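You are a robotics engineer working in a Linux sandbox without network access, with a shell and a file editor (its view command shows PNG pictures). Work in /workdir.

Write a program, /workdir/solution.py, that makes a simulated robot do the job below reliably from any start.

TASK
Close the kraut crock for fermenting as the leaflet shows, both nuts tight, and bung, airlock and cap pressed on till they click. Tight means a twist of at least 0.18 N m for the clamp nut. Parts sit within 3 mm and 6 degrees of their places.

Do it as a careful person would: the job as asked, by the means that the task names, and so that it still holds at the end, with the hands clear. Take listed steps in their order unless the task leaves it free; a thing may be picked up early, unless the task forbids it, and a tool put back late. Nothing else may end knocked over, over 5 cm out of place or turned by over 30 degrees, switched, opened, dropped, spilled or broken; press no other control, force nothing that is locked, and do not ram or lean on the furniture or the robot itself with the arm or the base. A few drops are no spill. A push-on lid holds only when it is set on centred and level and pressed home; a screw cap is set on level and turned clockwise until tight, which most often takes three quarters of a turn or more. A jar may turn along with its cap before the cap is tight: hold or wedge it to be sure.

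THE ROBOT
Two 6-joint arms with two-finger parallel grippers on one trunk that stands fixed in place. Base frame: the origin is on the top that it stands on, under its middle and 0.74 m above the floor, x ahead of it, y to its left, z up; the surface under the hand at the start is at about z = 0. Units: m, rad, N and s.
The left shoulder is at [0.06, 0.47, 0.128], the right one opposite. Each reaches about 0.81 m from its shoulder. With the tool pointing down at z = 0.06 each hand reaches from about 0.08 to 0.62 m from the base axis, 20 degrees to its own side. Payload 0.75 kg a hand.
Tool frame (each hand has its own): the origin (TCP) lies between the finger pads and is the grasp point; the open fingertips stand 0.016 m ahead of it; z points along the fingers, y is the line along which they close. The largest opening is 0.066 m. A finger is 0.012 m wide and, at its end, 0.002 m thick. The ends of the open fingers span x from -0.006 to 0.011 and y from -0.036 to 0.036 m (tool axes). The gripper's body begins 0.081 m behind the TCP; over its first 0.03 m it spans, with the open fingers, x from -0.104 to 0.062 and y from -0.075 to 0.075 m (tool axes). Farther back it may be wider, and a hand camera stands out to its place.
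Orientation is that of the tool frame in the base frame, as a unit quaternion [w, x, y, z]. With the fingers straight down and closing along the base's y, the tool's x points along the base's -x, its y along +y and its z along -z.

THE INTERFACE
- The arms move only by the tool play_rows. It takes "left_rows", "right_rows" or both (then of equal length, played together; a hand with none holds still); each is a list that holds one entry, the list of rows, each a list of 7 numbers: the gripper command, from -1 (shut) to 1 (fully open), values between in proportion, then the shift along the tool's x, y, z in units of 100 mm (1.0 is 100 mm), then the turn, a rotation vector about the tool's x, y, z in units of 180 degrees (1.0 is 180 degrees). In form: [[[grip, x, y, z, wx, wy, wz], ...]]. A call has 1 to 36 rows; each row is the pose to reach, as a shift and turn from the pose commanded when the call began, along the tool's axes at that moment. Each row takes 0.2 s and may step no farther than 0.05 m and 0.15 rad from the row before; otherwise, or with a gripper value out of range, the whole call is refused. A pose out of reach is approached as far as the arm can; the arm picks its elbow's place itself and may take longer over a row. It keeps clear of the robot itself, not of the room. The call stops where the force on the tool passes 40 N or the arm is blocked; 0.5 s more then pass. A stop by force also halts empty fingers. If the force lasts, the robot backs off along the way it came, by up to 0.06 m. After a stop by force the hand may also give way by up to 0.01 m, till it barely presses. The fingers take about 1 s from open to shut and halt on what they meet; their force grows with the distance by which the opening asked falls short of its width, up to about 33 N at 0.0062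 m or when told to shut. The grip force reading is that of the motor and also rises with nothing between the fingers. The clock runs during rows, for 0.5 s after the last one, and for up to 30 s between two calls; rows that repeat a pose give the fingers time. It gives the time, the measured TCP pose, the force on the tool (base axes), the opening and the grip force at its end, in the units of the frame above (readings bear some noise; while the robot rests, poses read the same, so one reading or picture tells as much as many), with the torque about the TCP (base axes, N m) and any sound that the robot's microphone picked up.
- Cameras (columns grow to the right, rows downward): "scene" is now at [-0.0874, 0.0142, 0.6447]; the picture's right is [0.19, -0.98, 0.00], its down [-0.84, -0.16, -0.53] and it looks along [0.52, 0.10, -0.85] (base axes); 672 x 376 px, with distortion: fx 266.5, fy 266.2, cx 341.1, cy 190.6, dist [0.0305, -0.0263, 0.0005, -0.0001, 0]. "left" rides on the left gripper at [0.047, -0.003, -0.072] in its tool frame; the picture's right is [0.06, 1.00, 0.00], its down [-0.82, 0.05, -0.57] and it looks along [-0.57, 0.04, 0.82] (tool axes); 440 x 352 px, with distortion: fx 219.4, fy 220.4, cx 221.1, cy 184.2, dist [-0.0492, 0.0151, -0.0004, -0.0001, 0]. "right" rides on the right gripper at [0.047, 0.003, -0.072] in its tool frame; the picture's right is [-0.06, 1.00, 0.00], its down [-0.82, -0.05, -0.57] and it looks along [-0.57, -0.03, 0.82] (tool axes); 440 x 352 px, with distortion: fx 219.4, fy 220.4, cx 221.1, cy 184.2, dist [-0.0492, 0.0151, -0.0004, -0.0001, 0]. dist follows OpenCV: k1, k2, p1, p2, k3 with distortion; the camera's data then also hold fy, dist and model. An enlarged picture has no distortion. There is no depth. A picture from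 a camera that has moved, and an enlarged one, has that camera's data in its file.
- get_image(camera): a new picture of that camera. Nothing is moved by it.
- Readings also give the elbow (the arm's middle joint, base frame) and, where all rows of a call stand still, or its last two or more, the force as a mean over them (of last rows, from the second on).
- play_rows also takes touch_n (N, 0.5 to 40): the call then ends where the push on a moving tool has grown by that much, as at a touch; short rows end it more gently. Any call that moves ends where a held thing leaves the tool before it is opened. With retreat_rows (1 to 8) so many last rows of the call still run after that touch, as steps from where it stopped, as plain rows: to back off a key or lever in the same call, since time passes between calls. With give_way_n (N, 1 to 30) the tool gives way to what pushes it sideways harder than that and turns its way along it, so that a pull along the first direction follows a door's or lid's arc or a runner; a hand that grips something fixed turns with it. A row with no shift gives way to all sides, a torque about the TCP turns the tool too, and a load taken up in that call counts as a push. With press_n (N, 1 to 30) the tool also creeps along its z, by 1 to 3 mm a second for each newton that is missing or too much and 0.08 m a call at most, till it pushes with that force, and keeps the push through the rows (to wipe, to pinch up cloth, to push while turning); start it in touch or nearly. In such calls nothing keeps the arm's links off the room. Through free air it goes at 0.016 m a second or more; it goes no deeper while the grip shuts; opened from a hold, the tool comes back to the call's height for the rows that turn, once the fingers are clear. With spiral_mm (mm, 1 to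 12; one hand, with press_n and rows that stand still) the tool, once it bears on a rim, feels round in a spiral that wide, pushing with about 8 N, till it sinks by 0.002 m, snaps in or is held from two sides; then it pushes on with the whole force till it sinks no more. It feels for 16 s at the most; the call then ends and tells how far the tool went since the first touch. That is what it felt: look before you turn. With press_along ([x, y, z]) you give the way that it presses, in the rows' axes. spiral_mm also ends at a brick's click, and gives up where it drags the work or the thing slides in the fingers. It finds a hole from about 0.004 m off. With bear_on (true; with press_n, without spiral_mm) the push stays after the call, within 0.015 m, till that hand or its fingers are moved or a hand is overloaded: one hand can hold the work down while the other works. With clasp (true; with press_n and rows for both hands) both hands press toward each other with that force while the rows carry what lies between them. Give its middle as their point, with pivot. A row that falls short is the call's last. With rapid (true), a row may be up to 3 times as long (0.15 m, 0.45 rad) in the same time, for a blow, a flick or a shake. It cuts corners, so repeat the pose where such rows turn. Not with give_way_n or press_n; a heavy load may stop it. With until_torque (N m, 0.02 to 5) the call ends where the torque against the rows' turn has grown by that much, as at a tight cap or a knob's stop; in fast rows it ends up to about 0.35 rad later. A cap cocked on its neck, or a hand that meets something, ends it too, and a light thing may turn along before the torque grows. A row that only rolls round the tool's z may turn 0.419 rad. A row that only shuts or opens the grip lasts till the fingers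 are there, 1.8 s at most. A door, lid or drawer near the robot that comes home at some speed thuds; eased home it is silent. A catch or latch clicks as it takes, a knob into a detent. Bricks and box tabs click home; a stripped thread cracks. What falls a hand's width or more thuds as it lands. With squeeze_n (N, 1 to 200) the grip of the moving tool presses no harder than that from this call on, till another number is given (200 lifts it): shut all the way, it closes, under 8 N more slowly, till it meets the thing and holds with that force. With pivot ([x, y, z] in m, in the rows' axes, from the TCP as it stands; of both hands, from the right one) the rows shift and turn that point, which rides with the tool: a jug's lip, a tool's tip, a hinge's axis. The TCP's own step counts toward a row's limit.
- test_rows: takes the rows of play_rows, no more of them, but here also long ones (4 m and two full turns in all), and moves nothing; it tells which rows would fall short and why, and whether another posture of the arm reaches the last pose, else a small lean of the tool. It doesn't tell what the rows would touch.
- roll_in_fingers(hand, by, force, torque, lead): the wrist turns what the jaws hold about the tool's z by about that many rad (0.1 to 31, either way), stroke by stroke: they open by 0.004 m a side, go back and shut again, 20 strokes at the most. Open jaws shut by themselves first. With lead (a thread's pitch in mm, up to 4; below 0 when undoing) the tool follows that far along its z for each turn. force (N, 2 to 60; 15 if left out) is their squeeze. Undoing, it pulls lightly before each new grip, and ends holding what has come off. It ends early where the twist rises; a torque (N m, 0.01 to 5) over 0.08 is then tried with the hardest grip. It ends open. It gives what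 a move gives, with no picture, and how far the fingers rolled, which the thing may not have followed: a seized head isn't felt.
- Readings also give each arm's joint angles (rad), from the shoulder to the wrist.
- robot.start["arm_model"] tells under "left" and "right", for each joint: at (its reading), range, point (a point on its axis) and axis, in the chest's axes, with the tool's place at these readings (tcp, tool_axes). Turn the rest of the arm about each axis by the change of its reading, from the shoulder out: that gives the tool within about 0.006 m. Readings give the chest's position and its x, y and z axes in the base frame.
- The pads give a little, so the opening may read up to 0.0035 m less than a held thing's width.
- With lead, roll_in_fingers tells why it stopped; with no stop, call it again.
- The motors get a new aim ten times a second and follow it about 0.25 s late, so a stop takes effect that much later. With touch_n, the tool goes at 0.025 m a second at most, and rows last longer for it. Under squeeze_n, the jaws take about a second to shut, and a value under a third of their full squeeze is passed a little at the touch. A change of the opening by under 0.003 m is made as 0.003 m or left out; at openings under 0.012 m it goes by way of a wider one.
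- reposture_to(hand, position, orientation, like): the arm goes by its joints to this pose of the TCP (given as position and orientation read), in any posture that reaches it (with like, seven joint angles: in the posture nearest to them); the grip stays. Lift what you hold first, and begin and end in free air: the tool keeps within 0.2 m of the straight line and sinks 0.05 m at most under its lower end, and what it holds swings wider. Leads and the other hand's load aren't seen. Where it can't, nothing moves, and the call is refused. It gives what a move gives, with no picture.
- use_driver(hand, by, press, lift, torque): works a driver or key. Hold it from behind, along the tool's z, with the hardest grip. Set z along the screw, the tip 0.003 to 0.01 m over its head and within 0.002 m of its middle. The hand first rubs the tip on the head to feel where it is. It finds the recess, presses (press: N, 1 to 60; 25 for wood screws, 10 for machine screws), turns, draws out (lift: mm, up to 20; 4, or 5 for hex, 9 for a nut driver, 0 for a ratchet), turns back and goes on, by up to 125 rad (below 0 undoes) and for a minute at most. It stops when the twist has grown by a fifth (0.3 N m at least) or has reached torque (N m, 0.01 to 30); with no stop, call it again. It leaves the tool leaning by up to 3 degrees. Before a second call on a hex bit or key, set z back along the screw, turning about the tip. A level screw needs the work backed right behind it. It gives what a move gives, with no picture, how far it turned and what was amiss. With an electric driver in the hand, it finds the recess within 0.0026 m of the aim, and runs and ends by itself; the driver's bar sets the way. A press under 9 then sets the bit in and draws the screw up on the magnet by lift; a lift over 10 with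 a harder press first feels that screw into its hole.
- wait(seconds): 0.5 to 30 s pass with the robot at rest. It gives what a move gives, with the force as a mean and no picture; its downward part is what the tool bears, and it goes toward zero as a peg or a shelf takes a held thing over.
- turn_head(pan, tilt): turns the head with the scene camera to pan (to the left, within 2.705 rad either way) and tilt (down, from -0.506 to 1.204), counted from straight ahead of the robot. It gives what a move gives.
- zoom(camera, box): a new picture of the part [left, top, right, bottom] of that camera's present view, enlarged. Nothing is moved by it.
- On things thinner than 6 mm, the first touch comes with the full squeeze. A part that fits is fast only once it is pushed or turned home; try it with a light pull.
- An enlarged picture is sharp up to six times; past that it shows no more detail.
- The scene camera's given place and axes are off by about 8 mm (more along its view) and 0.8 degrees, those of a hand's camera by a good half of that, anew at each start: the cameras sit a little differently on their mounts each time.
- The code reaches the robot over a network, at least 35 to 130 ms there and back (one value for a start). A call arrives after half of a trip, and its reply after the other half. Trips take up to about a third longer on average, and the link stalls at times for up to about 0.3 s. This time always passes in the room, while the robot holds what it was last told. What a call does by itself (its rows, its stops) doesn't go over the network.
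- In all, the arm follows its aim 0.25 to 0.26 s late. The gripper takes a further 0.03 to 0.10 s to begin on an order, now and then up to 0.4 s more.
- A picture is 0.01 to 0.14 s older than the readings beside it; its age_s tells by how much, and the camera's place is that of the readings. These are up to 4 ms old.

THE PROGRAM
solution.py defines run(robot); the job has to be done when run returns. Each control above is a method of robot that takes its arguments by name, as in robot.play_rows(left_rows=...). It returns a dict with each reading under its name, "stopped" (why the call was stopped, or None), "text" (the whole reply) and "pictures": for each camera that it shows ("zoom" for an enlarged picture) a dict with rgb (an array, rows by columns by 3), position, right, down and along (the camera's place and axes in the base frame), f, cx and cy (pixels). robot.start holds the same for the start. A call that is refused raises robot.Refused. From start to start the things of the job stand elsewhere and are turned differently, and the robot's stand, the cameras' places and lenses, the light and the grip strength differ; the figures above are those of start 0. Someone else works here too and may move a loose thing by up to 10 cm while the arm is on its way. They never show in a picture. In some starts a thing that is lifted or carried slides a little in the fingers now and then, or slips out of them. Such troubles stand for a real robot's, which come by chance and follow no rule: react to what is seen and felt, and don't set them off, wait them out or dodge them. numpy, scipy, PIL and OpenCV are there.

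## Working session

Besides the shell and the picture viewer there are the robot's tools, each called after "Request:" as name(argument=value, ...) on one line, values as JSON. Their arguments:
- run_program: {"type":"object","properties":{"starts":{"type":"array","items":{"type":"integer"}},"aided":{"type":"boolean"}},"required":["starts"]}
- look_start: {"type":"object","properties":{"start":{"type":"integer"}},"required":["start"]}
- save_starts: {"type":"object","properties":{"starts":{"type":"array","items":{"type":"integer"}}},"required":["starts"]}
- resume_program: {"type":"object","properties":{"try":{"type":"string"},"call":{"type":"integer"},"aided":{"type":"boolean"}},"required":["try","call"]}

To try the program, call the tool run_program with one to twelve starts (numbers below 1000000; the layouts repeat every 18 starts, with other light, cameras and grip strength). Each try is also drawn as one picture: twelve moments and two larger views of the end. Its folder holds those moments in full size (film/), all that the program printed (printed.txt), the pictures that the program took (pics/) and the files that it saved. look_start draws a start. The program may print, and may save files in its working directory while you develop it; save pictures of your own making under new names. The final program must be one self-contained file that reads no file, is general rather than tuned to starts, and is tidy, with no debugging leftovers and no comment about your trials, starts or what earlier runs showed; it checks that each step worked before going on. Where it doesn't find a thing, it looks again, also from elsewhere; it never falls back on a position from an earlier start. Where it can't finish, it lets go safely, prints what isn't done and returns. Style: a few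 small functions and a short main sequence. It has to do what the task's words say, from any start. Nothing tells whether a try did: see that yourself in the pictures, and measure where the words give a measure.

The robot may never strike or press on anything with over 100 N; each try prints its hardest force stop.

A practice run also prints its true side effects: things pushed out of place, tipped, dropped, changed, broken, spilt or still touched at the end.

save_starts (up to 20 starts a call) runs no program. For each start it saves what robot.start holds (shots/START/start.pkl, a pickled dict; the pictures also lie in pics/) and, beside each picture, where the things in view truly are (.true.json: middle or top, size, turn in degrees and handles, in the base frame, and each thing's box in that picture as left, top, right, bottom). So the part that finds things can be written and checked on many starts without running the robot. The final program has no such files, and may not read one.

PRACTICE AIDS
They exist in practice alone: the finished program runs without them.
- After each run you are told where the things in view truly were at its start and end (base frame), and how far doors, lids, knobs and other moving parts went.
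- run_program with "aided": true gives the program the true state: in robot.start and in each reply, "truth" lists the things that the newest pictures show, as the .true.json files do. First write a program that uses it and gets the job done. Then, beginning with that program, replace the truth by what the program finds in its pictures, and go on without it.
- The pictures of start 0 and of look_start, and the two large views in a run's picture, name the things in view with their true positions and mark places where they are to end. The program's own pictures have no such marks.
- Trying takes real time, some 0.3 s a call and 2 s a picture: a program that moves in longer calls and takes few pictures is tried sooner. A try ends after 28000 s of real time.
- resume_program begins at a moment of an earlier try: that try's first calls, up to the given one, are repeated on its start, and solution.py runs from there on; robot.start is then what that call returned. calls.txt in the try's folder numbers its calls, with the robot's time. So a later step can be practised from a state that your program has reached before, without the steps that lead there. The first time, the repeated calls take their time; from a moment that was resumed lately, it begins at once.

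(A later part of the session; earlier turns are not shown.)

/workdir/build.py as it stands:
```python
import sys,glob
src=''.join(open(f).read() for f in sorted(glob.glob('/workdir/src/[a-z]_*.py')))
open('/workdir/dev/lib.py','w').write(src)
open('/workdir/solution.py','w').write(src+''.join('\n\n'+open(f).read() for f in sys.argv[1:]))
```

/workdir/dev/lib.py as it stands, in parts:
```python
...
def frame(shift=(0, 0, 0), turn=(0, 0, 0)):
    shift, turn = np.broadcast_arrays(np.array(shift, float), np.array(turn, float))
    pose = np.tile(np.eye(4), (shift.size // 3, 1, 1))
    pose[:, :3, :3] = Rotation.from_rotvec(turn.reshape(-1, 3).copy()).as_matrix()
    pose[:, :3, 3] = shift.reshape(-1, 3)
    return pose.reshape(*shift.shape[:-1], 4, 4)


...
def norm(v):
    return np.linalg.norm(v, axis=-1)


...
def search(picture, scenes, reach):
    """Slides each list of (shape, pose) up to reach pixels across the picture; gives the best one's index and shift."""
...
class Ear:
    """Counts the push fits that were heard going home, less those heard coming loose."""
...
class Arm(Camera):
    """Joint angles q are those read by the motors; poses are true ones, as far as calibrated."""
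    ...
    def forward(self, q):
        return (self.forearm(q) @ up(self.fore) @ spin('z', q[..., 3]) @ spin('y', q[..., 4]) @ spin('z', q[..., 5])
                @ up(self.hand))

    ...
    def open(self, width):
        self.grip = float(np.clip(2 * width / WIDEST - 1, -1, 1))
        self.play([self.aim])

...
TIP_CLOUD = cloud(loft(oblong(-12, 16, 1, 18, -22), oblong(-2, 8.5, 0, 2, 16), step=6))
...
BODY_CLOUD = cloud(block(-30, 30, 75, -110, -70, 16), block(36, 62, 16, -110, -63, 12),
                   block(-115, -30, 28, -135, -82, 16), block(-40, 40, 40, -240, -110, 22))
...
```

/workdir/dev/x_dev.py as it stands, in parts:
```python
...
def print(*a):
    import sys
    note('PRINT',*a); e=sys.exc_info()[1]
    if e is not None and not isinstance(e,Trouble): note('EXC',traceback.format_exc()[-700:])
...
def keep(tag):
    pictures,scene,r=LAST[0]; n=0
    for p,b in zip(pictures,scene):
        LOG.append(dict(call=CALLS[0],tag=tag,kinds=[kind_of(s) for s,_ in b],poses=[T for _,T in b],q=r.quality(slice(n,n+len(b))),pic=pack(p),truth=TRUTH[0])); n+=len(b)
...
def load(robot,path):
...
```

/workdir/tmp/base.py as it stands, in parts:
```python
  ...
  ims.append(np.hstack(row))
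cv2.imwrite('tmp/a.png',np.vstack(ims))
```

```bash
cd /workdir && cat src/h_fitting.py src/i_nuts.py src/z_main.py
```

```text
# ---------------------------------------------------------------- fitting parts

HOME = (2.6, 2.5, 5)


@dataclass
class Seat:
    """A place on another part. What goes there may touch from entry mm above it, and is let go drop mm above it.

    It has gone in if it lies no more than leeway (mm) aside and short, and sits right if its misfit is within the limits.
    """
    on: Part
    offset: np.ndarray
    entry: float
    drop: float = 0
    limits: tuple = (2.6, 2.5, 4.5)
    leeway: tuple = (2.5, 3)

    @property
    def pose(self):
        return self.on.pose @ self.offset

    def target(self, bench, part):
        poses = twins(part.kind, self.pose @ up(self.drop * MM))
        return Target(poses, (self.entry - self.drop + 14) * MM, bench.head.viewpoint[:3, 3])


def swayed(picture, part, pose, pads):
    """The pose, of those turned a little about the finger pads, that fits a picture best.

    The seal droops from the pads; the cup swings between them.
    """
    turns = itertools.product(np.arange(-12, 13, 1.5), (0, -3, 3, -6, 6))
    poses = [pads @ frame(turn=np.multiply((a, b, 0) if part.kind == 'seal' else (b / 2, a, 0), DEG)) @ inv(pads) @ pose
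             for a, b in turns]
    return poses[search(picture, [[(part.shape, pose)] for pose in poses], 4)[0]]


def sight(bench, arm, part, seat):
    """Fits a part and the crock to close-ups from the hand and the head at once, and trims the arm to agree.

    Gives the poses of the part and of its seat.
    """
    held, parts = part is arm.load, bench.assembly(but=part)
    middle = apply(arm.tool @ part.in_hand if held else part.pose, part.shape.middle)
    top = apply(bench.crock.pose, np.array([0, 0, 0.13]))
    part.sunk = part.kind == 'stone' and middle[2] < 0.115
    near = arm.masked(arm.close_up(middle, max(part.shape.radius, 0.06)))
    far = bench.head.close_up((middle + top) / 2, 0.09)
    far.hide_behind(fingers(FINGERS, arm.tool, arm.opening) + [(HAND, arm.tool)], 8)

    def shift(picture, bodies):
        return measure(picture, [bodies], frame(top), 0.008, spread([8, 8, 0.1], [0.01, 0.01, 2]))[0][0] @ inv(bodies[0][1])

    if held:
        measure_load(arm, near.with_hidden([p.body for p in parts]))
    pose = arm.tool @ part.in_hand if held else part.pose
    bench.move_crock(bench.crock_motion(far.with_hidden([(part.shape, pose)]), parts, 0.008, 15)[0])
    pose = pose if held else part.pose
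    if part.kind == 'lid':
        view = shift(near, [(part.shape, pose)]) @ inv(shift(far, [(part.shape, pose)]))
    else:
        view = shift(near.with_hidden([(part.shape, pose)]), [p.body for p in parts])
    if not held:
        pose = measure_one(near, part.shape, [view @ pose], 0.008 if part.sunk else 0.005, spread([3, 3, 1], 2))[0]
    basis = arm.tool @ frame(PAD) if held else frame(middle)
    if held and part.kind in ('seal', 'cup'):
        pose = view @ swayed(far.with_hidden([p.body for p in parts]), part, inv(view) @ pose, inv(view) @ basis)

    def poses(x):
        """The view from the hand, the part in that view, and the poses of the crock's parts."""
        return [nudge_about(top, x[0]) @ view, basis @ nudge(x[1]) @ inv(basis) @ pose,
                *[nudge_about(top, x[2]) @ nudge_about(p.middle, y) @ p.pose for p, y in zip(parts, x[3:])]]

    def scene(x):
        view, pose, *others = poses(x.reshape(-1, 6))
        bodies = [(p.shape, pose) for p, pose in zip([part] + parts, [inv(view) @ pose] + others)]
        return [[(shape, view @ pose) for shape, pose in bodies], bodies]

    play = {'crock': spread(0.005, 0.004), 'grid': spread([1, 1, 0.5], 0.4), 'stone': spread([1, 1, 0.5], [0.4, 0.4, 1])}
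    sway = 0.3 if part.kind in ('bung', 'bell') else [2, 3, 3]
    sigma = [spread([2, 2, 0.7], [0.4, 0.4, 1]), spread([2, 0.5, 1], sway) if held else spread(3, 3),
             spread([2, 2, 0.01], [0.01, 0.01, 1]), *[play.get(p.kind, spread(0.5, 0.4)) for p in parts]]
    result = fit([near, far], scene, np.ravel(sigma), (5, 3, 2, 2))
    own = np.arange(len(result.matched)) % (len(parts) + 1) == 0
    if result.quality(~own) < 0.4:
        raise Trouble('the crock is not where it was')
    if result.quality(own) < (0.1 if held else 0.25):
        raise Trouble(f'the {part.kind} is not seen at the crock')
    view, pose, *others = poses(result.x.reshape(-1, 6))
    if held:
        part.in_hand = inv(arm.tool) @ pose
    arm.trim = inv(view) @ arm.trim
    bench.move_crock(others[0] @ inv(bench.crock.pose))
    return inv(view) @ pose, others[parts.index(seat.on)] @ seat.offset


def sits(bench, arm, part, seat, limits):
    """Looks at a part that has been let go, and tells whether its misfit is within limits."""
    arm.open(max(HANDLES[part.kind].opening, CLEAR_VIEW) * MM)
    part.pose, part.fitted = seat.pose, False
    try:
        part.pose, seated = sight(bench, arm, part, seat)
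    except Trouble:
        part.forget()
        raise
    part.fitted = all(np.less(misfit(part, part.pose, seated), limits))
    if part.fitted:
        part.stand_at(np.r_[part.middle[:2], apply(seated, part.shape.middle)[2]])
    return part.fitted


def check(bench, arm, part, seat, limits):
    if not sits(bench, arm, part, seat, limits):
        raise Trouble(f'the {part.kind} does not sit right')


def sits_already(bench, part, seat):
    """If the part lies about its seat, looks at it from above."""
    if part.jammed or not all(np.less(misfit(part, part.pose, seat.pose), (6, 10, 12))):
        return False
    planner, target = Planner(bench, part), seat.target(bench, part)
    side, twin, grasp = cheapest(planner.costs(target), f'look at the {part.kind}')
    approach(bench, bench.arms[side], up(max(target.hover, 0.035)) @ target.poses[twin] @ planner.grasps[grasp], CLEAR_VIEW)
    return sits(bench, bench.arms[side], part, seat, seat.limits)


def hover(bench, arm, seat, twin, height, within, clearance=3):
    """Brings the held part by sight to a clearance from which lowering centres it at a height (mm) over its seat."""
    part = arm.load
    for _ in range(3):
        pose, seated = sight(bench, arm, part, seat)
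        goal = arm.swung(up(height * MM) @ seated @ twin @ inv(part.in_hand), clearance * MM)
        aside = norm((goal @ part.in_hand - pose)[:2, 3])
        if misfit(part, part.in_hand, part.planned)[2] > 20 or arm.slack(arm.joints_for(goal)) < -0.16:
            raise Trouble(f'the {part.kind} has shifted too far in the fingers')
        arm.settle(goal, within, part.in_hand[:3, 3])
        if aside < 4 * within * MM:
            break
    return seated @ twin


def height_over(arm, seated):
    return (inv(seated) @ arm.tool @ arm.load.in_hand)[2, 3]


def enter(bench, part, seat):
    """Takes a part a little way into its seat. Gives the arm, the part's turn on the seat and its seated pose."""
    target, depth = seat.target(bench, part), max(seat.drop, seat.entry - 6)
    arm, part.at_crock = fetch(bench, part, target), True
    twin = twins(part.kind, np.eye(4))[carry(bench, arm, target)]
    for _ in range(4):
        hover(bench, arm, seat, twin, seat.entry + 5, 2.5)
        seated = hover(bench, arm, seat, twin, seat.entry, 0.4)
        arm.lower(height_over(arm, seated) - depth * MM)
        pose, seated = sight(bench, arm, part, seat)
        if all(np.less(misfit(part, pose, seated @ up(depth * MM)), (*seat.leeway, 5))):
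            return arm, twin, seated @ twin
        arm.line(up(0.012) @ arm.tool)
    raise Trouble(f'the {part.kind} does not go in')


def set_in(bench, part, seat):
    """Sets a part on its seat, unless it sits there. The cup, which would topple, is pushed home before it is let go."""
    if sits_already(bench, part, seat):
        return
    arm, twin, seated = enter(bench, part, seat)
    if part.kind == 'cup':
        press_gripped(arm, seated @ inv(part.in_hand), part.in_hand[:3, 3], PUSH_FITS['cup'])
    else:
        let_down(bench, arm, seat, twin, seated)
    let_go(arm, relax=part.kind != 'cup')
    check(bench, arm, part, seat, seat.limits)


def let_down(bench, arm, seat, twin, seated):
    """Lowers the held part the rest of the way. The lid's holes run on the studs; other parts are lined up anew."""
    part = arm.load
    loose = part.kind in ('grid', 'stone')
    if loose or part.kind == 'lid':
        arm.line(up(0.011 * loose) @ seated @ inv(part.in_hand), step=0.004, free=loose)
    for _ in range(4):
        if loose:
            seated = hover(bench, arm, seat, twin, 1, 0.5, 6)
        arm.lower(height_over(arm, seated) - seat.drop * MM)
        if not loose or misfit(part, *sight(bench, arm, part, seat))[0] < 1.2:
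            return


def press_home(arm, goal, point, fits):
    """Presses ever harder until so many push fits are home."""
    with contextlib.suppress(Trouble):
        for force in (0, 4, 8, 12, 16, 20, 26):
            arm.press(goal, force, point)
            if force and arm.ear.fits >= fits:
                return


def press_gripped(arm, goal, point, fits):
    """Presses the gripped cup home, and eases off short of a pull, which would draw the bung."""
    press_home(arm, goal, point, fits)
    with contextlib.suppress(Trouble):
        arm.press(goal, 2, point)


def reach_to_press(bench, tools, handle, touched, hover):
    """Takes an empty hand over the best of some tool poses. Gives the arm and the indices of that pose."""
    target, terrain = Target(touched[0].pose[None], hover, bench.head.viewpoint[:3, 3]), Terrain(bench.bodies(touched))
    side, turn, lean = cheapest(np.array([target.costs(arm, tools, terrain, handle) for arm in bench.arms]), 'press')
    approach(bench, bench.arms[side], up(hover + 0.01) @ tools[turn, lean], CLEAR_VIEW)
    return bench.arms[side], turn, lean


def press_top(bench, part, seat):
    """Presses on a part's top with the fingertips, which straddle the bung's hole. Gives the arm."""
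    leans, opening = np.arange(-40, 41, 5) * DEG, 16 * (part.kind == 'bung')
    tips = np.c_[3.2 - 5 * np.tanh(np.sin(leans) / 0.05), leans * 0, leans * 0 + 16] * MM
    tools = up(2 * part.shape.middle[2]) @ ROUND[:, None] @ spin('y', np.pi - leans) @ frame(-tips)
    arm, turn, lean = reach_to_press(bench, seat.pose @ tools, Handle((), opening, opening), [part], 0.02)
    check(bench, arm, part, seat, seat.limits)
    goal = seat.pose @ tools[turn, lean]
    arm.open(opening * MM)
    arm.line(up(0.016) @ goal)
    arm.settle(up(0.012) @ goal, 0.8, tips[lean])
    press_home(arm, goal, tips[lean], PUSH_FITS[part.kind])
    arm.relax()
    arm.line(up(0.035) @ goal)
    return arm


def press_cup(bench, part, seat):
    """Grips the cup low from the side, clear of the cap, and presses it till there is a click. Gives the arm."""
    stack, handle = bench.named('bung', 'cup', 'bell', 'cap'), Handle((0, 0, 30), 31.9, 56)
    tools = up(handle.point[2] * MM) @ ROUND[:, None] @ spin('y', np.radians([130, 230])) @ frame(-PAD)
    arm, turn, lean = reach_to_press(bench, stack[0].pose @ tools, handle, stack, 0.05)
    check(bench, arm, part, seat, seat.limits)
    goal = stack[0].pose @ tools[turn, lean]
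    arm.open(handle.opening * MM)
    arm.settle(up(0.05) @ goal, 1.5, PAD)
    arm.line(up(0.005) @ goal)
    arm.come_down(goal, 0.5, PAD)
    arm.close(handle.force)
    press_gripped(arm, arm.tool, PAD, bench.ear.fits + 1)
    arm.open(handle.opening * MM)
    arm.line(up(0.06) @ goal)
    return arm


def press_on(bench, part, seat):
    """Sets a part on its seat and presses till it and all beneath it have clicked, unless they have.

    A bung that has come loose under the airlock goes home only by a push on the cup.
    """
    if part.fitted and bench.clicked(part):
        return
    set_in(bench, part, seat)
    for count in range(5):
        if bench.clicked(part) and (count or part.kind == 'cup'):
            break
        by_cup = part.kind == 'cup' or (part.kind == 'cap' and (count % 2 or bench.ear.fits < PUSH_FITS['cup']))
        arm = (press_cup if by_cup else press_top)(bench, part, seat)
        check(bench, arm, part, seat, HOME if bench.clicked(part) else seat.limits)
    if not bench.clicked(part):
        part.fitted, part.jammed = False, part.kind != 'cap'
        raise Trouble(f'the {part.kind} did not click')
    bench.ear.fits = PUSH_FITS[part.kind]
# ---------------------------------------------------------------- the nuts

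TURN = 2 * np.pi
FREE_TURNS, ALL_TURNS = 5.9, 6.35
TIGHT, WRIST_DRAG = 0.18, 0.05
NUT_GRIP = up(0.0105)


def reach_nut(bench, nut, seat, wanted):
    """Takes a hand over the nut. Gives it and the tool poses (nut's frame) of its best clockwise stroke, up to a length."""
    nut.pose = seat.pose @ up(nut.pose[2, 3] - seat.pose[2, 3])
    terrain, leans = Terrain(bench.bodies([nut])), np.arange(-45, 46, 5) * DEG
    pads = PAD * np.where(leans[:, None] == 0, (0, 1, 1), 1)
    tools = ROUND[::-1, None] @ NUT_GRIP @ spin('y', np.pi - leans) @ frame(-pads)
    costs = np.array([reach_costs(arm, nut.pose @ tools, terrain, HANDLES['nut'], 0.02) for arm in bench.arms])
    windows = (np.arange(36)[:, None] + np.arange(wanted // 10 + 1)) % 36
    extra = np.minimum(costs - 3 * leans ** 2, 9)[:, windows]
    lengths = (extra < max(1.2, extra[:, :, :4].max(2).min() + 0.3)).cumprod(2).sum(2)
    if extra[:, :, :4].max(2).min() > 8:
        raise Trouble('no room to turn the nut')
    merits = (lengths - 1) * np.exp(-abs(leans) / 0.35 - 0.3 * extra[:, :, :4].mean(2))
    side, first, lean = np.unravel_index(merits.argmax(), merits.shape)
    arm, stroke = bench.arms[side], tools[windows[first, :lengths[side, first, lean]], lean]
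    approach(bench, arm, up(0.02) @ nut.pose @ stroke[0], HANDLES['nut'].opening)
    return arm, stroke


def upright(tool):
    return tilt(tool) > np.pi - 0.06


def sweep(arm, axis, angle, shift=(0, 0, 0), **options):
    """Turns the hand about an upright axis, with a shift; an upright hand only rolls. Gives the torque then felt."""
    shares = np.linspace(0, 1, int(abs(angle) / 0.17) + 2)
    path = arm.joints_for(frame(np.outer(shares, shift)) @ axis @ spin('z', shares * angle) @ inv(axis) @ arm.tool)
    if upright(arm.tool):
        path = arm.q + np.outer(shares, -angle * np.eye(6)[5])
    done = arm.follow(arm.between([*path, path[-1], path[-1]], 1.1), free=False, **options)
    return -arm.forward(arm.q)[:3, 2] @ arm.reply[arm.side + '_moment'] if done else np.inf


def find_nut(bench, arm, nut, seat):
    """Measures how high the nut stands over its seat at the foot of the stud (mm)."""
    pose, seated = sight(bench, arm, nut, seat)
    aside, above, turned = misfit(nut, pose, seated)
    if aside > 2.5 or turned > 10:
        if above > -1.5 and nut.pose[2, 3] > seated[2, 3] - 1.5 * MM:
            nut.pose, nut.fitted, nut.turns = pose, False, 0
            raise Trouble('the nut is not on its stud')
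        above = (nut.pose[2, 3] - seated[2, 3]) / MM
    nut.pose = seated @ up(above * MM)
    return (nut.pose[2, 3] - LID_TOP) / MM


def turn_nut(arm, nut, stroke, angles, home, **options):
    """Grips the nut, turns it clockwise by one angle after another, and lets go. Gives the torques felt.

    The hand draws toward the nut's home meanwhile, so that many strokes don't walk the crock across the table.
    """
    start = nut.pose @ stroke[0]
    arm.settle(start, 0.6, (inv(stroke[0]) @ NUT_GRIP)[:3, 3])
    arm.close(200)
    if not holds(arm, nut):
        raise Trouble('missed the nut')
    back = np.clip(0.35 * (home - nut.middle)[:2], -0.006, 0.006) / len(angles)
    torques = [sweep(arm, nut.pose, -angle, (*back, -angle / TURN * MM), **options) for angle in angles]
    turn = inv(nut.pose) @ arm.tool @ inv(start) @ nut.pose
    angle = (0.3 - np.arctan2(turn[1, 0], turn[0, 0])) % TURN - 0.3
    nut.turns += max(angle, 0.1) / TURN
    arm.relax()
    arm.open(HANDLES['nut'].opening * MM)
    arm.line(up(0.004 if upright(start) else 0.01) @ arm.tool)
    if np.isinf(torques).any():
        arm.anchor(arm.aim)
    sweep(arm, nut.pose, angle)
    return torques


def run_down(bench, nut, seat, spare):
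    """Sets a nut on its stud and turns it down to some spare turns short of the lid, which so stays level."""
    if not nut.fitted:
        set_in(bench, nut, seat)
    arm, stroke = reach_nut(bench, nut, seat, 310)
    home, longest = nut.middle, (len(stroke) - 1) * 10 * DEG
    for _ in range(90):
        left = max(FREE_TURNS - nut.turns, find_nut(bench, arm, nut, seat) - 2.2) - spare
        if left < 0.03 or nut.turns > 10:
            break
        turn_nut(arm, nut, stroke, [min(left * TURN, longest)], home, until_torque=0.3)
    arm.line(up(0.02) @ arm.tool)
    if left > 0.5:
        nut.turns = 3
        raise Trouble('the nut does not go down')


def tighten(bench, nut, seat):
    """Gives a nut short twists, more than its thread can take, until it has held out against several of them.

    A leaning wrist feels only part of the twist, and less surely.
    """
    arm, stroke = reach_nut(bench, nut, seat, 30)
    home, lean, held_out = nut.middle, np.pi - tilt(stroke[0]), 0
    for _ in range(30):
        find_nut(bench, arm, nut, seat)
        held_out += max(turn_nut(arm, nut, stroke, [8 * DEG] * 2, home)) > (TIGHT + WRIST_DRAG) * np.cos(lean) ** 2
        if held_out >= 3 + lean // (12 * DEG) and nut.turns > ALL_TURNS:
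            break
    arm.line(up(0.02) @ arm.tool)
    if held_out < 3:
        raise Trouble('the nut does not get tight')


# ---------------------------------------------------------------- the job

# Tool positions (y toward the arm's side) with yaw, lean and the lean's azimuth, from the arm's own azimuth.
LOOKOUTS = [((0.28, 0.28, 0.25), 0.0, 0.1, 0.0), ((0.22, 0.12, 0.25), -1.0, 0.15, -0.8),
            ((0.38, 0.12, 0.25), 1.1, 0.3, 0.3), ((0.47, 0.03, 0.27), 0.0, 0.65, 0.0),
            ((0.30, 0.10, 0.24), 2.4, 0.45, 1.2), ((0.36, 0.16, 0.22), -2.3, 0.45, -1.3)]
FAR_LOOKOUTS = [((0.48, 0.30, 0.22), 1.2, 0.1, 0.0), ((0.45, 0.16, 0.25), 0.0, 0.3, 0.0)]
TRIES = 12


def lookouts(arm, places=LOOKOUTS):
    for position, yaw, lean, toward in places:
        position = np.multiply(position, (1, arm.sign, 1))
        azimuth = np.arctan2(*(position - arm.shoulder)[1::-1])
        yield arm.joints_for(pointing(position, azimuth - arm.sign * yaw, lean, azimuth - arm.sign * toward))


def parking(arm):
    return arm.inverse(pointing(arm.shoulder + (0.24, 0, 0.12)))


def get_ready(robot):
    """Finds the things from the head, and calibrates both arms against them."""
    ear = Ear()
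    arms = [Arm(robot, side, ear) for side in ('left', 'right')]
    for arm in arms:
        arm.play([parking(arm)])
        arm.anchor(arm.aim)
        arm.calibrate_mount()
    bench = Bench(Head(robot), arms)
    bench.take_stock()
    for arm in arms:
        for q in lookouts(arm):
            arm.play([q, q])
            arm.calibrate_joints(arm.overview()[0], [part.body for part in bench.known(bench.named('leaflet'))])
            if len(arm.sightings) > 2:
                bench.spot(arm, bench.parts)
        arm.play([parking(arm)])
    return bench


def look_about(bench, part):
    """Searches the table for a part with the hands' cameras."""
    for arm in bench.arms:
        for q in lookouts(arm, LOOKOUTS + FAR_LOOKOUTS):
            if part.pose is None:
                with contextlib.suppress(Trouble):
                    travel(bench, arm, q)
                bench.spot(arm, [part])
        park(bench, [arm])
    if part.pose is None:
        part.not_at = ()
        raise Trouble(f'the {part.kind} is not to be found')


def survey(bench, part, seat):
    """With the hands empty and out of the way, looks the table over, and searches for the part if need be."""
    clear_hands(bench)
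    if bench.crock.pose is None:
        look_about(bench, bench.crock)
    bench.follow_crock()
    bench.refresh()
    if part.pose is None and part.at_crock:
        bench.find_on_crock(part, seat)
    if part.pose is None:
        look_about(bench, part)


def attempt(bench, step, *details):
    """Carries a step out, starting afresh after trouble."""
    for arm in bench.arms:
        arm.failures.clear()
    for _ in range(TRIES):
        try:
            return step(bench, *details)
        except Exception as trouble:
            print(f'trying again: {trouble}')
            for arm in bench.arms:
                arm.troubled = abs(arm.q - parking(arm)).max() > 0.1
                arm.failures += [arm.tool] * int(arm.troubled)
    raise Trouble('too many tries')


def fit_part(bench, how, part, seat, *details):
    survey(bench, part, seat)
    how(bench, part, seat, *details)


def leaflet_steps(bench):
    """The steps in the leaflet's order: name, how it is done, part, seat and further details."""
    crock, grid, stone, other_stone, seal, lid, nut, other_nut, bung, cup, bell, cap = bench.named(
        'crock', 'grid', 'stone', 'seal', 'lid', 'nut', 'bung', 'cup', 'bell', 'cap')
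    half, other_half = (Seat(crock, up(0.0784) @ spin('z', turn), 42, 0.5, (2.4, 2.5, 5)) for turn in (0, np.pi))
    stud, other_stud = (Seat(crock, frame((x * MM, 0, 0.1405)), 8.2, 0, (2, 2, 8)) for x in (STUD, -STUD))
    socket = Seat(bung, up(0.006), 17, 0, (2.6, 7, 8))
    return [('set the grid in', set_in, grid, Seat(crock, up(0.0746), 45.5)),
            ('set the first stone in', set_in, stone, half),
            ('set the second stone in', set_in, other_stone, other_half),
            ('check the first stone', set_in, stone, half),
            ('check the second stone', set_in, other_stone, other_half),
            ('lay the seal on', set_in, seal, Seat(crock, up(0.115), 5, 2.8, (2.2, 1.6, 1.6), (1.1, 3.7))),
            ('set the lid on', set_in, lid, Seat(crock, up(0.1233), 25.4, 0, (2.4, 1.5, 2))),
            ('start the first nut', run_down, nut, stud, 0.8),
            ('run the second nut down', run_down, other_nut, other_stud, 0),
            ('run the first nut down', run_down, nut, stud, 0),
            ('tighten the first nut', tighten, nut, stud),
            ('tighten the second nut', tighten, other_nut, other_stud),
            ('check the first nut', tighten, nut, stud),
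            ('press the bung in', press_on, bung, Seat(lid, up(0.0145), 11, 4, (5, 7, 12))),
            ('press the airlock in', press_on, cup, socket),
            ('set the bell in', set_in, bell, Seat(cup, up(0.025), 34, 26, (2.8, 2.5, 6))),
            ('check the airlock', press_on, cup, socket),
            ('press the cap on', press_on, cap, Seat(cup, up(0.052), 7, 4, (2.6, 7, 8), (2.5, 1.5)))]


def run(robot):
    try:
        bench = get_ready(robot)
    except (Trouble, robot.Refused) as trouble:
        print(f'nothing is done: {trouble}')
        return
    steps = leaflet_steps(bench)
    with contextlib.suppress(Trouble):
        while steps:
            attempt(bench, fit_part, *steps[0][1:])
            steps.pop(0)
    with contextlib.suppress(Trouble):
        attempt(bench, clear_hands)
    print('not done: ' + ', '.join(step[0] for step in steps) if steps else 'the crock is closed')
```

```bash
cd /workdir && cat src/d_parts.py; cat dev/x_t.py; cat tmp/ld.py; cat tmp/p46.py
```

```text
# ---------------------------------------------------------------- the parts and where they are

# Colour against the table's: log red/green, log blue/green, log brightness; then the tolerance of each.
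COLOURS = {
    'crock': (0.47, -0.47, -0.80, 0.20, 0.22, 0.35), 'holder': (0.44, -0.55, -0.50, 0.12, 0.15, 0.35),
    'lid': (0.35, -0.52, -0.05, 0.12, 0.16, 0.35), 'grid': (0.13, -0.12, 0.45, 0.09, 0.09, 0.32),
    'stone': (0.14, -0.14, -0.10, 0.09, 0.09, 0.50), 'seal': (0.95, -0.45, -0.55, 0.40, 0.22, 0.60),
    'nut': (-0.42, 0.42, -0.45, 0.27, 0.25, 0.60), 'bung': (0.13, -0.07, -0.95, 0.16, 0.16, 0.50),
    'cup': (0.05, -0.075, 0.27, 0.05, 0.05, 0.25), 'bell': (1.30, -0.15, -0.65, 0.40, 0.20, 0.55),
    'cap': (0.33, -1.50, -0.25, 0.22, 0.60, 0.50),
}
TABLE = (0, 0, -0.2, 0.07, 0.07, 0.45)
CELL = 0.003
AREA = np.dstack(np.meshgrid(np.arange(-0.1, 0.7, CELL), np.arange(-0.58, 0.7, CELL), indexing='ij'))
OPEN_TABLE = (norm(AREA) > 0.075) & ((AREA[..., 0] > 0.08) | (abs(AREA[..., 1]) < 0.36))
LID_TOP = 0.1347
LYING = {'cup': 16.5, 'bell': 10.75, 'nut': 13.95, 'bung': 13.3}


@dataclass(eq=False)
class Part:
    """Its pose is None while it is held or not found. In the hand, it was gripped as planned and lies as in_hand."""
    kind: str
    pose: np.ndarray = None
    in_hand: np.ndarray = None
    planned: np.ndarray = None
    not_at: tuple = ()
    at_crock: bool = False
    sunk: bool = False
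    jammed: bool = False
    fitted: bool = False
    misses: int = 0
    turns: float = 0

    @property
    def shape(self):
        return SUNK_STONE if self.sunk else SHAPES[self.kind]

    @property
    def least_quality(self):
        """The fit from which it counts as seen; the clear cup shows few edges."""
        return 0.39 if self.kind == 'cup' else 0.53

    def forget(self):
        self.not_at, self.pose, self.sunk, self.fitted = (*self.not_at, self.middle), None, False, False

    @property
    def body(self):
        return self.shape, self.pose

    @property
    def middle(self):
        return apply(self.pose, self.shape.middle)

    def stand_at(self, middle):
        self.pose = frame(middle, (0, 0, np.arctan2(self.pose[1, 0], self.pose[0, 0]))) @ frame(-self.shape.middle)

    def rests(self, position, step=5):
        """The ways in which it can lie on the table with its middle over a position, in groups."""
        middle = self.shape.middle
        turns = spin('z', np.arange(0, 180 if self.kind in ('crock', 'lid') else 360, step) * DEG)
        ways = [(np.eye(4)[None] if self.kind not in ('crock', 'holder', 'lid', 'stone') else turns, middle[2])]
        if self.kind in LYING:
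            ways.append((turns[::2] @ spin('y', np.pi / 2), LYING[self.kind] * MM))
        return [frame((*position[:2], height)) @ turned @ frame(-middle) for turned, height in ways]


def askew(pose):
    """A pose, and the same tipped over a little in many ways."""
    return [pose @ frame(turn=(x * DEG, y * DEG, 0)) for x, y in itertools.product((0, -5, 5, -11, 11, -18, 18), repeat=2)]


def best_turn(picture, bodies, widest):
    """The turn about the first body's axis at which lugs, ears and nuts fit best; the round middle is left out."""
    shape, axis = bodies[0]
    turns = axis @ spin('z', np.arange(-widest, widest + 1, 3) * DEG) @ inv(axis)
    return turns[search(picture.with_hidden([(DRUM, axis @ up(2 * shape.middle[2]))]),
                        [[(shape, turn @ pose) for shape, pose in bodies] for turn in turns], 6)[0]]


def locate(picture, part, groups, reach, sigma):
    """The best fit of a part from groups of poses, and its quality. What lies on its side is tried end for end."""
    tried = [measure_one(picture, part.shape, poses, reach, sigma) for poses in groups]
    pose = max(tried, key=lambda found: found[1])[0]
    if 1 < tilt(pose) < 2.1:
        waist = np.array([0, 0, 0.0384]) if part.kind == 'cup' else part.shape.middle
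        swapped = pose @ frame(waist) @ spin('y', np.pi) @ frame(-waist)
        tried.append(measure_one(picture, part.shape, [swapped], reach, sigma))
    elif part.kind in ('crock', 'lid'):
        tried.append(measure_one(picture, part.shape, [best_turn(picture, [(part.shape, pose)], 90) @ pose], 0.004, sigma))
    return max(tried, key=lambda found: found[1])


def tints(picture):
    """Each pixel's colour against that of the table round it, as in COLOURS."""
    r, g, b = np.log(cv2.GaussianBlur(picture.rgb.astype(np.float32), (0, 0), 0.8) + 10).transpose(2, 0, 1)
    colour = np.dstack([r - g, b - g, (r + g + b) / 3])
    ground = picture.on_level(np.dstack(np.meshgrid(*map(np.arange, picture.size))), 0)
    bare = (norm((ground[..., :2] - (0.25, 0.05)) / (0.35, 0.55)) < 1) & (picture.screen > 8)
    if not bare.any():
        return colour * np.nan
    usual = np.median(colour[bare], 0)
    table = (abs(colour - usual) < (0.06, 0.06, 0.4)).all(2).astype(np.float32)[..., None]
    near = cv2.blur(np.dstack([(colour - usual) * table, table]), (91, 91))
    return colour - usual - near[..., :3] / (near[..., 3:] + 0.02)


def coloured(picture, part):
    """The pixels that have the part's colour, in light or shade."""
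    colour = np.array(COLOURS[part.kind])
    return (abs(tints(picture) - colour[:3]) < colour[3:] * (1.3, 1.3, 3)).all(2)


def has_colour(picture, part, pose):
    """Whether the part's colour shows where it would be in a pose."""
    alike = coloured(picture, part)[picture.depths([(part.shape, pose)]) < np.minimum(picture.screen + 0.004, 8)]
    return alike.sum() > 0.4 * len(alike) + 30


def from_above(pictures, colour, height):
    """Map over AREA of where the pictures show a colour, and of where they see at all."""
    points = np.dstack([AREA, AREA[..., 0] * 0 + height])
    alike, seen = np.zeros((2, *AREA.shape[:2]), np.float32)
    for picture in pictures:
        if picture.tints is None:
            picture.tints = tints(picture)
        uv = picture.pixels(np.eye(4), points)[0]
        shown = (sample(picture.screen, uv) > 8) & ((uv > 0) & (uv < picture.size)).all(2)
        alike += shown * sample((abs(picture.tints - colour[:3]) < colour[3:]).all(2).astype(np.float32), uv)
        seen += shown
    return alike / np.maximum(seen, 1), seen > 0


def sightings(part, pictures):
    """Places where a patch of the part's colour and size lies on the table, the likeliest first."""
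    shape = part.shape
    alike, seen = from_above(pictures, COLOURS[part.kind], shape.middle[2])
    other = np.maximum(alike, seen - from_above(pictures, TABLE, shape.middle[2])[0])
    span = int(shape.radius * 1.5 / CELL) + 5
    r = np.hypot(*np.mgrid[-span:span + 1, -span:span + 1]) * CELL / (shape.radius + CELL)
    ring = (r > 1.15) & (r <= r[0, span])
    area = shape.area / (3 if part.kind == 'cup' else 1)
    score = np.minimum(cv2.filter2D(alike, -1, (r < 1) * (1 - 0.3 * r * r)) * CELL ** 2 / area, 1.2)
    score *= np.maximum(0, 1 - 1.3 * cv2.filter2D(other, -1, ring / ring.sum())) ** 2 * OPEN_TABLE
    for _ in range(3):
        if score.max() < 0.12:
            return
        distance = norm(AREA - AREA[np.unravel_index(score.argmax(), score.shape)])
        score[distance < max(shape.radius, 0.03)] = 0
        yield np.r_[np.average(AREA[distance < shape.radius], 0, alike[distance < shape.radius] + 1e-6), shape.middle[2]]


PUSH_FITS = {'bung': 1, 'cup': 2, 'cap': 3}


class Bench:
    """All that is known about the things on the table."""

    def __init__(self, head, arms):
        self.head, self.arms, self.ear = head, arms, arms[0].ear
        kinds = 'leaflet crock holder lid grid seal stone stone cap bell nut nut bung cup'
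        self.parts = [Part(kind) for kind in kinds.split()]
        self.crock = self.named('crock')[0]

    def named(self, *kinds):
        return [part for kind in kinds for part in self.parts if part.kind == kind]

    def known(self, but=()):
        return [part for part in self.parts if part.pose is not None and part not in but]

    def bodies(self, but=()):
        bases = [(ARM_BASE, frame(apply(nudge(arm.errors[6:12]), arm.shoulder) * (1, 1, 0))) for arm in self.arms]
        return [(POST, np.eye(4)), *bases, *[part.body for part in self.known(but)]]

    def assembly(self, but=None):
        """The crock and the parts that show on it."""
        hidden = [but] + self.named('grid', 'stone') * self.named('lid')[0].fitted
        return [self.crock] + [part for part in self.parts if part.fitted and part not in hidden]

    def loose(self):
        return [part for part in self.parts if not part.fitted and part.kind in HANDLES]

    def clicked(self, part):
        """Whether a push fit and all those beneath it were heard going home."""
        return self.ear.fits >= PUSH_FITS[part.kind]

    def move_crock(self, motion):
        for part in self.known(self.named('leaflet')):
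            if part.middle[2] > 0.06:
                part.pose = motion @ part.pose

    def find_leaflet(self, doubt):
        """The leaflet stands somewhere at the back, facing the robot; doubt is that of the table's height in mm."""
        picture, leaflet = self.head.whole(), self.named('leaflet')[0]
        picture.hide_behind(self.bodies([leaflet]), 2)
        groups = [[frame((x, y, 0), (0, 0, yaw * DEG)) for y in (0, -0.15, 0.15) for yaw in range(-105, -74, 3)]
                  for x in (0.58, 0.65, 0.72)]
        pose, quality = locate(picture, leaflet, groups, 0.1, spread([60, 60, doubt], [doubt / 8, doubt / 8, 5]))
        if quality > 0.5:
            leaflet.pose = pose

    def identify(self, part, camera, position, doubt):
        """Looks closely at a position, and takes the part's pose from there if its outline fits."""
        picture = camera.close_up(position, part.shape.radius + 0.015)
        if camera in self.arms:
            camera.masked(picture)
        picture.hide_behind(self.bodies([part]), 2)
        sigma = spread([30, 30, doubt], [doubt / 8, doubt / 8, 6])
        pose, quality = locate(picture, part, part.rests(position), 0.012 + part.shape.radius / 4, sigma)
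        uv = picture.pixels(pose, part.shape.cloud)[0]
        if quality > part.least_quality and ((uv > 0) & (uv < picture.size)).all(1).mean() > 0.7:
            part.pose, part.at_crock = pose, False
            return True
        return False

    def spot(self, camera, parts, doubt=2.0, pictures=None):
        """Looks for those of the parts that have no pose."""
        missing = [part for part in parts if part.pose is None and part.kind in COLOURS]
        if missing:
            pictures = pictures or camera.overview()
            for picture in pictures:
                picture.hide_behind(self.bodies())
        for part in missing:
            places = [place for place in sightings(part, pictures)
                      if camera is not self.head or all(norm(place - wrong) > 0.02 for wrong in part.not_at)]
            if any(self.identify(part, camera, place, doubt) for place in places):
                for picture in pictures:
                    picture.hide_behind([part.body])

    def crock_motion(self, picture, parts, reach, widest):
        """How the crock has slid and turned (by up to some degrees) in a picture, and the fit's quality."""
        def slid(motion, reach):
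            poses, quality = measure(picture, [[(part.shape, motion @ part.pose) for part in parts]],
                                     motion @ self.crock.pose @ up(0.13), reach,
                                     spread([reach / MM, reach / MM, 0.05], [0.005, 0.005, 3]))
            return poses[0] @ inv(self.crock.pose), quality

        motion, quality = slid(np.eye(4), reach)
        turn = best_turn(picture, [(part.shape, motion @ part.pose) for part in parts], widest) if widest else np.eye(4)
        return (motion, quality) if turn[0, 0] > 0.9999 else max((motion, quality), slid(turn @ motion, 0.006), key=lambda f: f[1])

    def follow_crock(self):
        """Measures the crock, with all that is on it, from the head; searches round about if it has moved."""
        for reach in (0.012, 0.11, 0.012):
            picture = self.head.close_up(apply(self.crock.pose, np.array([0, 0, 0.1])), 0.09 + reach)
            motion, quality = self.crock_motion(picture, self.assembly(), reach, 90)
            if quality > 0.5 or reach > 0.1:
                self.move_crock(motion)
            if quality > 0.5 and reach < 0.1:
                return
        raise Trouble('the crock is not to be seen')

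    def find_on_crock(self, part, seat):
        """Looks from the head for a part in or near its seat, across it, or where its colour shows on the lid."""
        picture, (lid,) = self.head.close_up(apply(self.crock.pose, np.array([0, 0, 0.14])), 0.11), self.named('lid')
        picture.hide_behind([other.body for other in self.assembly(but=part)], 1)
        searches = [([seat.pose], 0), (askew(seat.pose @ up(0.004)), 0)]
        if lid.fitted:
            top = apply(seat.on.pose, seat.on.shape.cloud)[:, 2].max()
            on_lid = picture.depths([lid.body]) < np.minimum(picture.screen + 0.003, 8)
            patch = cv2.blur(np.float32(coloured(picture, part) & on_lid), (15, 15))
            spot = picture.on_level(np.array(cv2.minMaxLoc(patch)[3], float), LID_TOP + part.shape.middle[2])
            searches += [(up(top) @ poses, 0.15 * (part.kind == 'bell')) for poses in part.rests(seat.pose[:3, 3])[1:]]
            searches += [(up(LID_TOP) @ poses, 0) for poses in part.rests(spot)] * int(patch.max() > 0.7)
        best = 0.6 if part.kind == 'stone' else 0.4
        for poses, bonus in searches:
            pose, quality = locate(picture, part, [poses], 0.012, spread([8, 8, 1], [2, 2, 5]))
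            if quality * (1 + bonus) > best and (part.kind == 'cup' or has_colour(picture, part, pose)):
                part.pose, best = pose, quality * (1 + bonus)

    def refresh(self):
        """Forgets loose parts where the head sees bare table (but not the clear cup), and looks for the missing."""
        pictures = self.head.overview()
        bare = from_above(pictures, TABLE, 0.005)[0]
        for part in self.loose():
            if part.pose is not None and part.middle[2] < 0.06 and part.kind != 'cup':
                i, j = np.rint((apply(part.pose, part.shape.cloud)[:, :2] - AREA[0, 0]) / CELL).astype(int).T
                if bare[i.clip(0, len(bare) - 1), j.clip(0, bare.shape[1] - 1)].mean() > 0.8:
                    part.pose = None
        self.spot(self.head, self.loose(), pictures=pictures)

    def level(self):
        """Corrects the head camera's height and tilt so that the large things stand upright on z = 0."""
        rows = [np.eye(3, 4) / (0.015, 0.014, 0.014, 1)]
        for part in self.known(self.named('leaflet')):
            rows.append(np.r_[1, part.middle[:2], part.pose[2, 3]] * part.shape.radius / 0.06 / MM)
            rows.append(np.c_[np.eye(2, 3, 1), -part.pose[:2, 2]] * part.shape.radius / 0.1 / (0.4 * DEG))
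        height, along_x, along_y = least_squares(lambda p: np.vstack(rows) @ np.r_[p, -1], np.zeros(3), loss='soft_l1').x
        correction = frame((0, 0, -height), (-along_y, along_x, 0))
        self.head.correction = correction @ self.head.correction
        for part in self.known():
            eye, middle = self.head.viewpoint[:3, 3], apply(correction, part.middle)
            part.stand_at(eye + (middle - eye) * (part.shape.middle[2] - eye[2]) / (middle[2] - eye[2]))

    def take_stock(self):
        """Levels the head camera by the large things, then looks for the rest."""
        large = self.named('crock', 'holder', 'lid', 'grid')
        self.find_leaflet(12)
        self.spot(self.head, large, doubt=12)
        self.level()
        for part in large:
            if part.pose is not None:
                self.identify(part, self.head, part.middle, 6)
        self.level()
        self.find_leaflet(3)
        self.spot(self.head, self.parts)
TAGS='grid stone1 stone2 chk1 chk2 seal lid start1 run2 run1 tight1 tight2 again1 bung cup bell again2 cap'.split()
def job(bench,save):
    for tag,step in list(zip(TAGS,leaflet_steps(bench)))[TAGS.index(FROM):TAGS.index(TO)+1]:
        attempt(bench,fit_part,*step[1:]); save(tag)
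    attempt(bench,clear_hands)
FROM,TO='grid','cap'
def run(robot): dev_run(robot,job)
import pickle,sys,types
sys.path.insert(0,'/workdir/dev')
from lib import *
import lib
np.set_printoptions(suppress=True,precision=2,linewidth=200)
def load(run,tag):
    st=pickle.load(open(f'/workdir/runs/{run}/state_{tag}.pkl','rb')); robot=types.SimpleNamespace(start=st['start'])
    so=Ear(st.get("fits",0)); arms=[Arm(robot,s,so) for s in('left','right')]; head=Head.__new__(Head); head.robot=robot; head.lens=Picture.__new__(Picture)
    head.correction,head.lens.pose,head.lens.f,head.lens.centre,head.lens.size=st['head']
    b=Bench(head,arms)
    for p,d in zip(b.parts,st['parts']): p.__dict__.update(d)
    for a,d in zip(arms,st['arms']):
        a.__dict__.update({k:v for k,v in d.items() if k not in('low','high',"sounds","ear")})
        if a.load is not None: a.load=b.parts[a.load]
        a.failures=[]
    return b
import sys; sys.path.insert(0,'tmp')
from ld import *
for run,tag,kind in (('046_start160','again2','cap'),('046_start161','bung','cup'),('046_start158','cup','bell'),('046_start158','again2','cap'),('046_start167','again2','cap')):
    b=load(run,tag); step=[s for s in leaflet_steps(b) if s[2].kind==kind][0]; part,seat=step[2:4]
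    pl=Planner(b,part); m=pl.first_move(seat.target(b,part)); a=m.arm
    T=up(HOVER)@part.pose@m.grasp; q=a.joints_for(T); q0=a.joints_for(part.pose@m.grasp)
    print(run,kind,part.pose[:3,3],a.side,'cost %.1f'%m.cost,'lean %.0f'%(180-tilt(T)/DEG),'q',q,q0,'z axis',T[:3,2],'x axis',T[:3,0],'errors',a.errors[:6]/DEG)
```

```bash
cd /workdir && cat > tmp/k47.py <<'E'
import pickle,glob,re,collections
import numpy as np
n=0
C=collections.Counter()
for f in sorted(glob.glob('runs/047_start*/keep.pkl')):
    d=pickle.load(open(f,'rb'))
    for o in d['out']:
        t=re.sub(r'[-\d.]+','#',o['text'])
        C[t[:330]]+=1
    if n==0:
        for o in d['out'][:8]: print(o['side'],len(o['q']),o['lead'],o['text'][:700]);print()
    n+=1
for k,v in C.most_common(25): print(v,k)
E
python3 tmp/k47.py; cat dev/x_keep.py; grep -n "ARM_BASE\|^POST\|^HAND" src/*.py
```

```text
left 22 8 every row is in reach

right 26 8 right hand would fall short: row 25, 26, 27, 28, 29, 30, 31, 32, 33, 34 (row 25: the arm would meet the robot's body; short by 0.01 m and 0.0 rad; no clear posture reaches the last pose from here)

left 26 8 every row is in reach

right 26 8 right hand would fall short: row 26, 27, 28, 29, 30, 31, 32, 33, 34 (row 26: the arm would meet the robot's body; short by 0.004 m and 0.0 rad; no clear posture reaches the last pose from here)

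left 25 8 left hand would fall short: row 23, 24, 25, 26, 27, 28, 29, 30, 31, 32, 33 (row 23: the arm would meet the robot's body; short by 0.008 m and 0.0 rad; no clear posture reaches the last pose from here)

right 26 8 every row is in reach

left 26 8 left hand would fall short: row 33, 34 (row 33: the arm would meet the robot's body; short by 0.006 m and 0.0 rad; no clear posture reaches the last pose from here; it does with the tool turned by [-0.244, 0.105, 0.0] rad about the base axes)

right 26 8 right hand would fall short: row 25, 26, 27, 28, 29, 30, 31, 32, 33, 34 (row 25: the arm would meet the robot's body; short by 0.004 m and 0.0 rad; no clear posture reaches the last pose from here)

593 every row is in reach
82 right hand would fall short: row #, #, #, #, #, #, #, # (row #: the arm would meet the robot's body; short by # m and # rad; no clear posture reaches the last pose from here)
69 left hand would fall short: row #, #, #, #, #, #, # (row #: the arm would meet the robot's body; short by # m and # rad; no clear posture reaches the last pose from here)
66 right hand would fall short: row #, #, #, #, #, #, # (row #: the arm would meet the robot's body; short by # m and # rad; no clear posture reaches the last pose from here)
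65 right hand would fall short: row #, #, #, #, #, #, #, #, # (row #: the arm would meet the robot's body; short by # m and # rad; no clear posture reaches the last pose from here)
65 right hand would fall short: row # (row #: the arm would meet the robot's body; short by # m and # rad; no clear posture reaches the last pose from here; it does with the tool turned by [#, #, #] rad about the base axes)
62 left hand would fall short: row #, #, #, #, #, #, #, #, # (row #: the arm would meet the robot's body; short by # m and # rad; no clear posture reaches the last pose from here)
62 left hand would fall short: row #, #, #, #, #, #, #, # (row #: the arm would meet the robot's body; short by # m and # rad; no clear posture reaches the last pose from here)
56 right hand would fall short: row #, #, #, #, #, #, #, #, #, # (row #: the arm would meet the robot's body; short by # m and # rad; no clear posture reaches the last pose from here)
52 left hand would fall short: row #, #, #, #, #, # (row #: the arm would meet the robot's body; short by # m and # rad; no clear posture reaches the last pose from here)
51 right hand would fall short: row #, # (row #: the arm would meet the robot's body; short by # m and # rad; no clear posture reaches the last pose from here; it does with the tool turned by [#, #, #] rad about the base axes)
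49 right hand would fall short: row #, #, #, #, #, # (row #: the arm would meet the robot's body; short by # m and # rad; no clear posture reaches the last pose from here)
46 left hand would fall short: row #, #, #, #, #, #, #, #, #, # (row #: the arm would meet the robot's body; short by # m and # rad; no clear posture reaches the last pose from here)
43 left hand would fall short: row # (row #: the arm would meet the robot's body; short by # m and # rad; no clear posture reaches the last pose from here; it does with the tool turned by [#, #, #] rad about the base axes)
41 left hand would fall short: row #, # (row #: the arm would meet the robot's body; short by # m and # rad; no clear posture reaches the last pose from here; it does with the tool turned by [#, #, #] rad about the base axes)
40 right hand would fall short: row #, #, #, #, # (row #: the arm would meet the robot's body; short by # m and # rad; no clear posture reaches the last pose from here)
37 left hand would fall short: row #, #, #, #, # (row #: the arm would meet the robot's body; short by # m and # rad; no clear posture reaches the last pose from here)
27 left hand would fall short: row #, #, # (row #: the arm would meet the robot's body; short by # m and # rad; no clear posture reaches the last pose from here)
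26 left hand would fall short: row #, #, # (row #: the arm would meet the robot's body; short by # m and # rad; no clear posture reaches the last pose from here; it does with the tool turned by [#, #, #] rad about the base axes)
26 left hand would fall short: row #, # (row #: the arm would meet the robot's body; short by # m and # rad; no clear posture reaches the last pose from here)
25 right hand would fall short: row #, #, # (row #: the arm would meet the robot's body; short by # m and # rad; no clear posture reaches the last pose from here; it does with the tool turned by [#, #, #] rad about the base axes)
25 right hand would fall short: row #, #, # (row #: the arm would meet the robot's body; short by # m and # rad; no clear posture reaches the last pose from here)
23 right hand would fall short: row #, # (row #: the arm would meet the robot's body; short by # m and # rad; no clear posture reaches the last pose from here)
20 left hand would fall short: row #, #, #, #, #, #, #, #, #, #, # (row #: the arm would meet the robot's body; short by # m and # rad; no clear posture reaches the last pose from here)
17 right hand would fall short: row #, #, #, #, #, #, #, #, #, #, # (row #: the arm would meet the robot's body; short by # m and # rad; no clear posture reaches the last pose from here)
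import pickle,re,os
def run(robot):
    ear=Ear(); rng=np.random.default_rng(int(abs(robot.start['left_position'][0])*1e4)+os.getpid()); out=[]
    arms=[Arm(robot,s,ear) for s in('left','right')]
    for arm in arms: arm.play([parking(arm)]); arm.anchor(arm.aim)
    while len(out)<300:
        arm=arms[len(out)%2]; az=rng.uniform(-.6,1.25)*-arm.sign; z=rng.uniform(.01,.2); yaw=rng.uniform(-np.pi,np.pi); lean=rng.uniform(-50,50)*DEG
        rs=np.arange(.33,.079,-.01)
        T=np.array([pointing(arm.shoulder*(1,1,0)+(r*np.cos(az),r*np.sin(az),z),yaw,lean) for r in rs])
        q=arm.inverse(T); ok=np.cumprod((arm.slack(q)>-.02)&(np.r_[0,abs(np.diff(q,axis=0)).max(1)]<.5)).astype(bool)
        if ok.sum()<10: continue
        lead=list(np.linspace(arm.aim,q[0],10)[1:-1])
        text=robot.test_rows(**arm.rows(lead+list(q[ok]),arm.aim))['text']
        out.append(dict(side=arm.side,q=q[ok],lead=len(lead),text=text))
    pickle.dump(dict(out=out,start=robot.start),open('keep.pkl','wb'))
src/b_shapes.py:104:ARM_BASE = Shape(lathe([(0, 0), (106, 0), (106, 12), (72, 12), (72, 100), (50, 160), (0, 160)]))
src/b_shapes.py:105:POST = Shape(lathe([(0, 0), (45, 0), (45, 10), (0, 10)]), loft(oblong(-25, 25, -25, 25, 0), oblong(-90, -45, -22, 22, 480), step=9))
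src/b_shapes.py:106:HAND = Shape(block(-30, 30, 75, -110, -70, 16), block(36, 62, 16, -110, -63, 12), block(-115, -30, 28, -135, -82, 16),
src/d_parts.py:172:        bases = [(ARM_BASE, frame(apply(nudge(arm.errors[6:12]), arm.shoulder) * (1, 1, 0))) for arm in self.arms]
src/f_plan.py:12:HANDLES = {
```

```bash
cd /workdir && python3 build.py dev/x_dev.py dev/x_t.py && cat > tmp/k47.py <<'E'
import pickle,glob,re,collections,sys,types
sys.path.insert(0,'dev')
from lib import *
np.set_printoptions(suppress=True,precision=3,linewidth=200)
Q=[];Y=[];S=[];B=[]
for f in sorted(glob.glob('runs/047_start*/keep.pkl')):
    d=pickle.load(open(f,'rb')); robot=types.SimpleNamespace(start=d['start']); arms={s:Arm(robot,s,Ear()) for s in('left','right')}
    for o in d['out']:
        m=re.search(r'short: row (\d+)',o['text']); a=arms[o['side']]
        if m and "robot's body" not in o['text']: continue
        k=int(m[1])-1-o['lead'] if m else len(o['q'])
        if k<=0: continue
        for i,q in enumerate(o['q'][:k+1]):
            Q.append(q);Y.append(i>=k);S.append(a.sign);B.append(i>=k-1 and m is not None)
Q,Y,S,B=map(np.array,(Q,Y,S,B)); print(len(Q),Y.sum())
a=arms['left']; T=frame(-a.shoulder*(1,1,0))@a.forward(Q)
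pickle.dump((Q,Y,S,B,T,a.shoulder,a.upper,a.crook),open('tmp/k47.pkl','wb'))
print(a.shoulder,a.upper,a.fore,a.hand,a.crook)
# boundary: min horizontal distance of hand cloud
pts=np.vstack([BODY_CLOUD,TIP_CLOUD+(0,.033,0),(TIP_CLOUD+(0,.033,0))*(1,-1,1)])
P=pts@T[Y][:,:3,:3].transpose(0,2,1)+T[Y][:,None,:3,3]
r=norm(P[...,:2]); i=r.argmin(1); rm=r.min(1)
print(np.percentile(rm,[0,1,5,25,50,75,95,99,100]))
import matplotlib; matplotlib.use('Agg'); import matplotlib.pyplot as plt
fig,ax=plt.subplots(1,3,figsize=(18,6))
near=P[np.arange(len(P)),i]
s=ax[0].scatter(rm,near[:,2],c=pts[i,0],s=8,cmap='jet');plt.colorbar(s)
s=ax[1].scatter(rm,Q[Y][:,2],c=pts[i,2],s=8,cmap='jet');plt.colorbar(s)
s=ax[2].scatter(rm,Q[Y][:,0]*-S[Y],c=pts[i,1],s=8,cmap='jet');plt.colorbar(s)
plt.savefig('tmp/a.png',dpi=70)
E
python3 tmp/k47.py
```

```text
38044 1207
[0.06  0.47  0.128] 0.30590317095447045 0.29998668303776416 0.19971725013127936 0.1959478199896623
[0.    0.002 0.005 0.031 0.069 0.091 0.107 0.113 0.126]Traceback (most recent call last):
  File "/workdir/tmp/k47.py", line 24, in <module>
    import matplotlib; matplotlib.use('Agg'); import matplotlib.pyplot as plt
    ^^^^^^^^^^^^^^^^^
ModuleNotFoundError: No module named 'matplotlib'
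```

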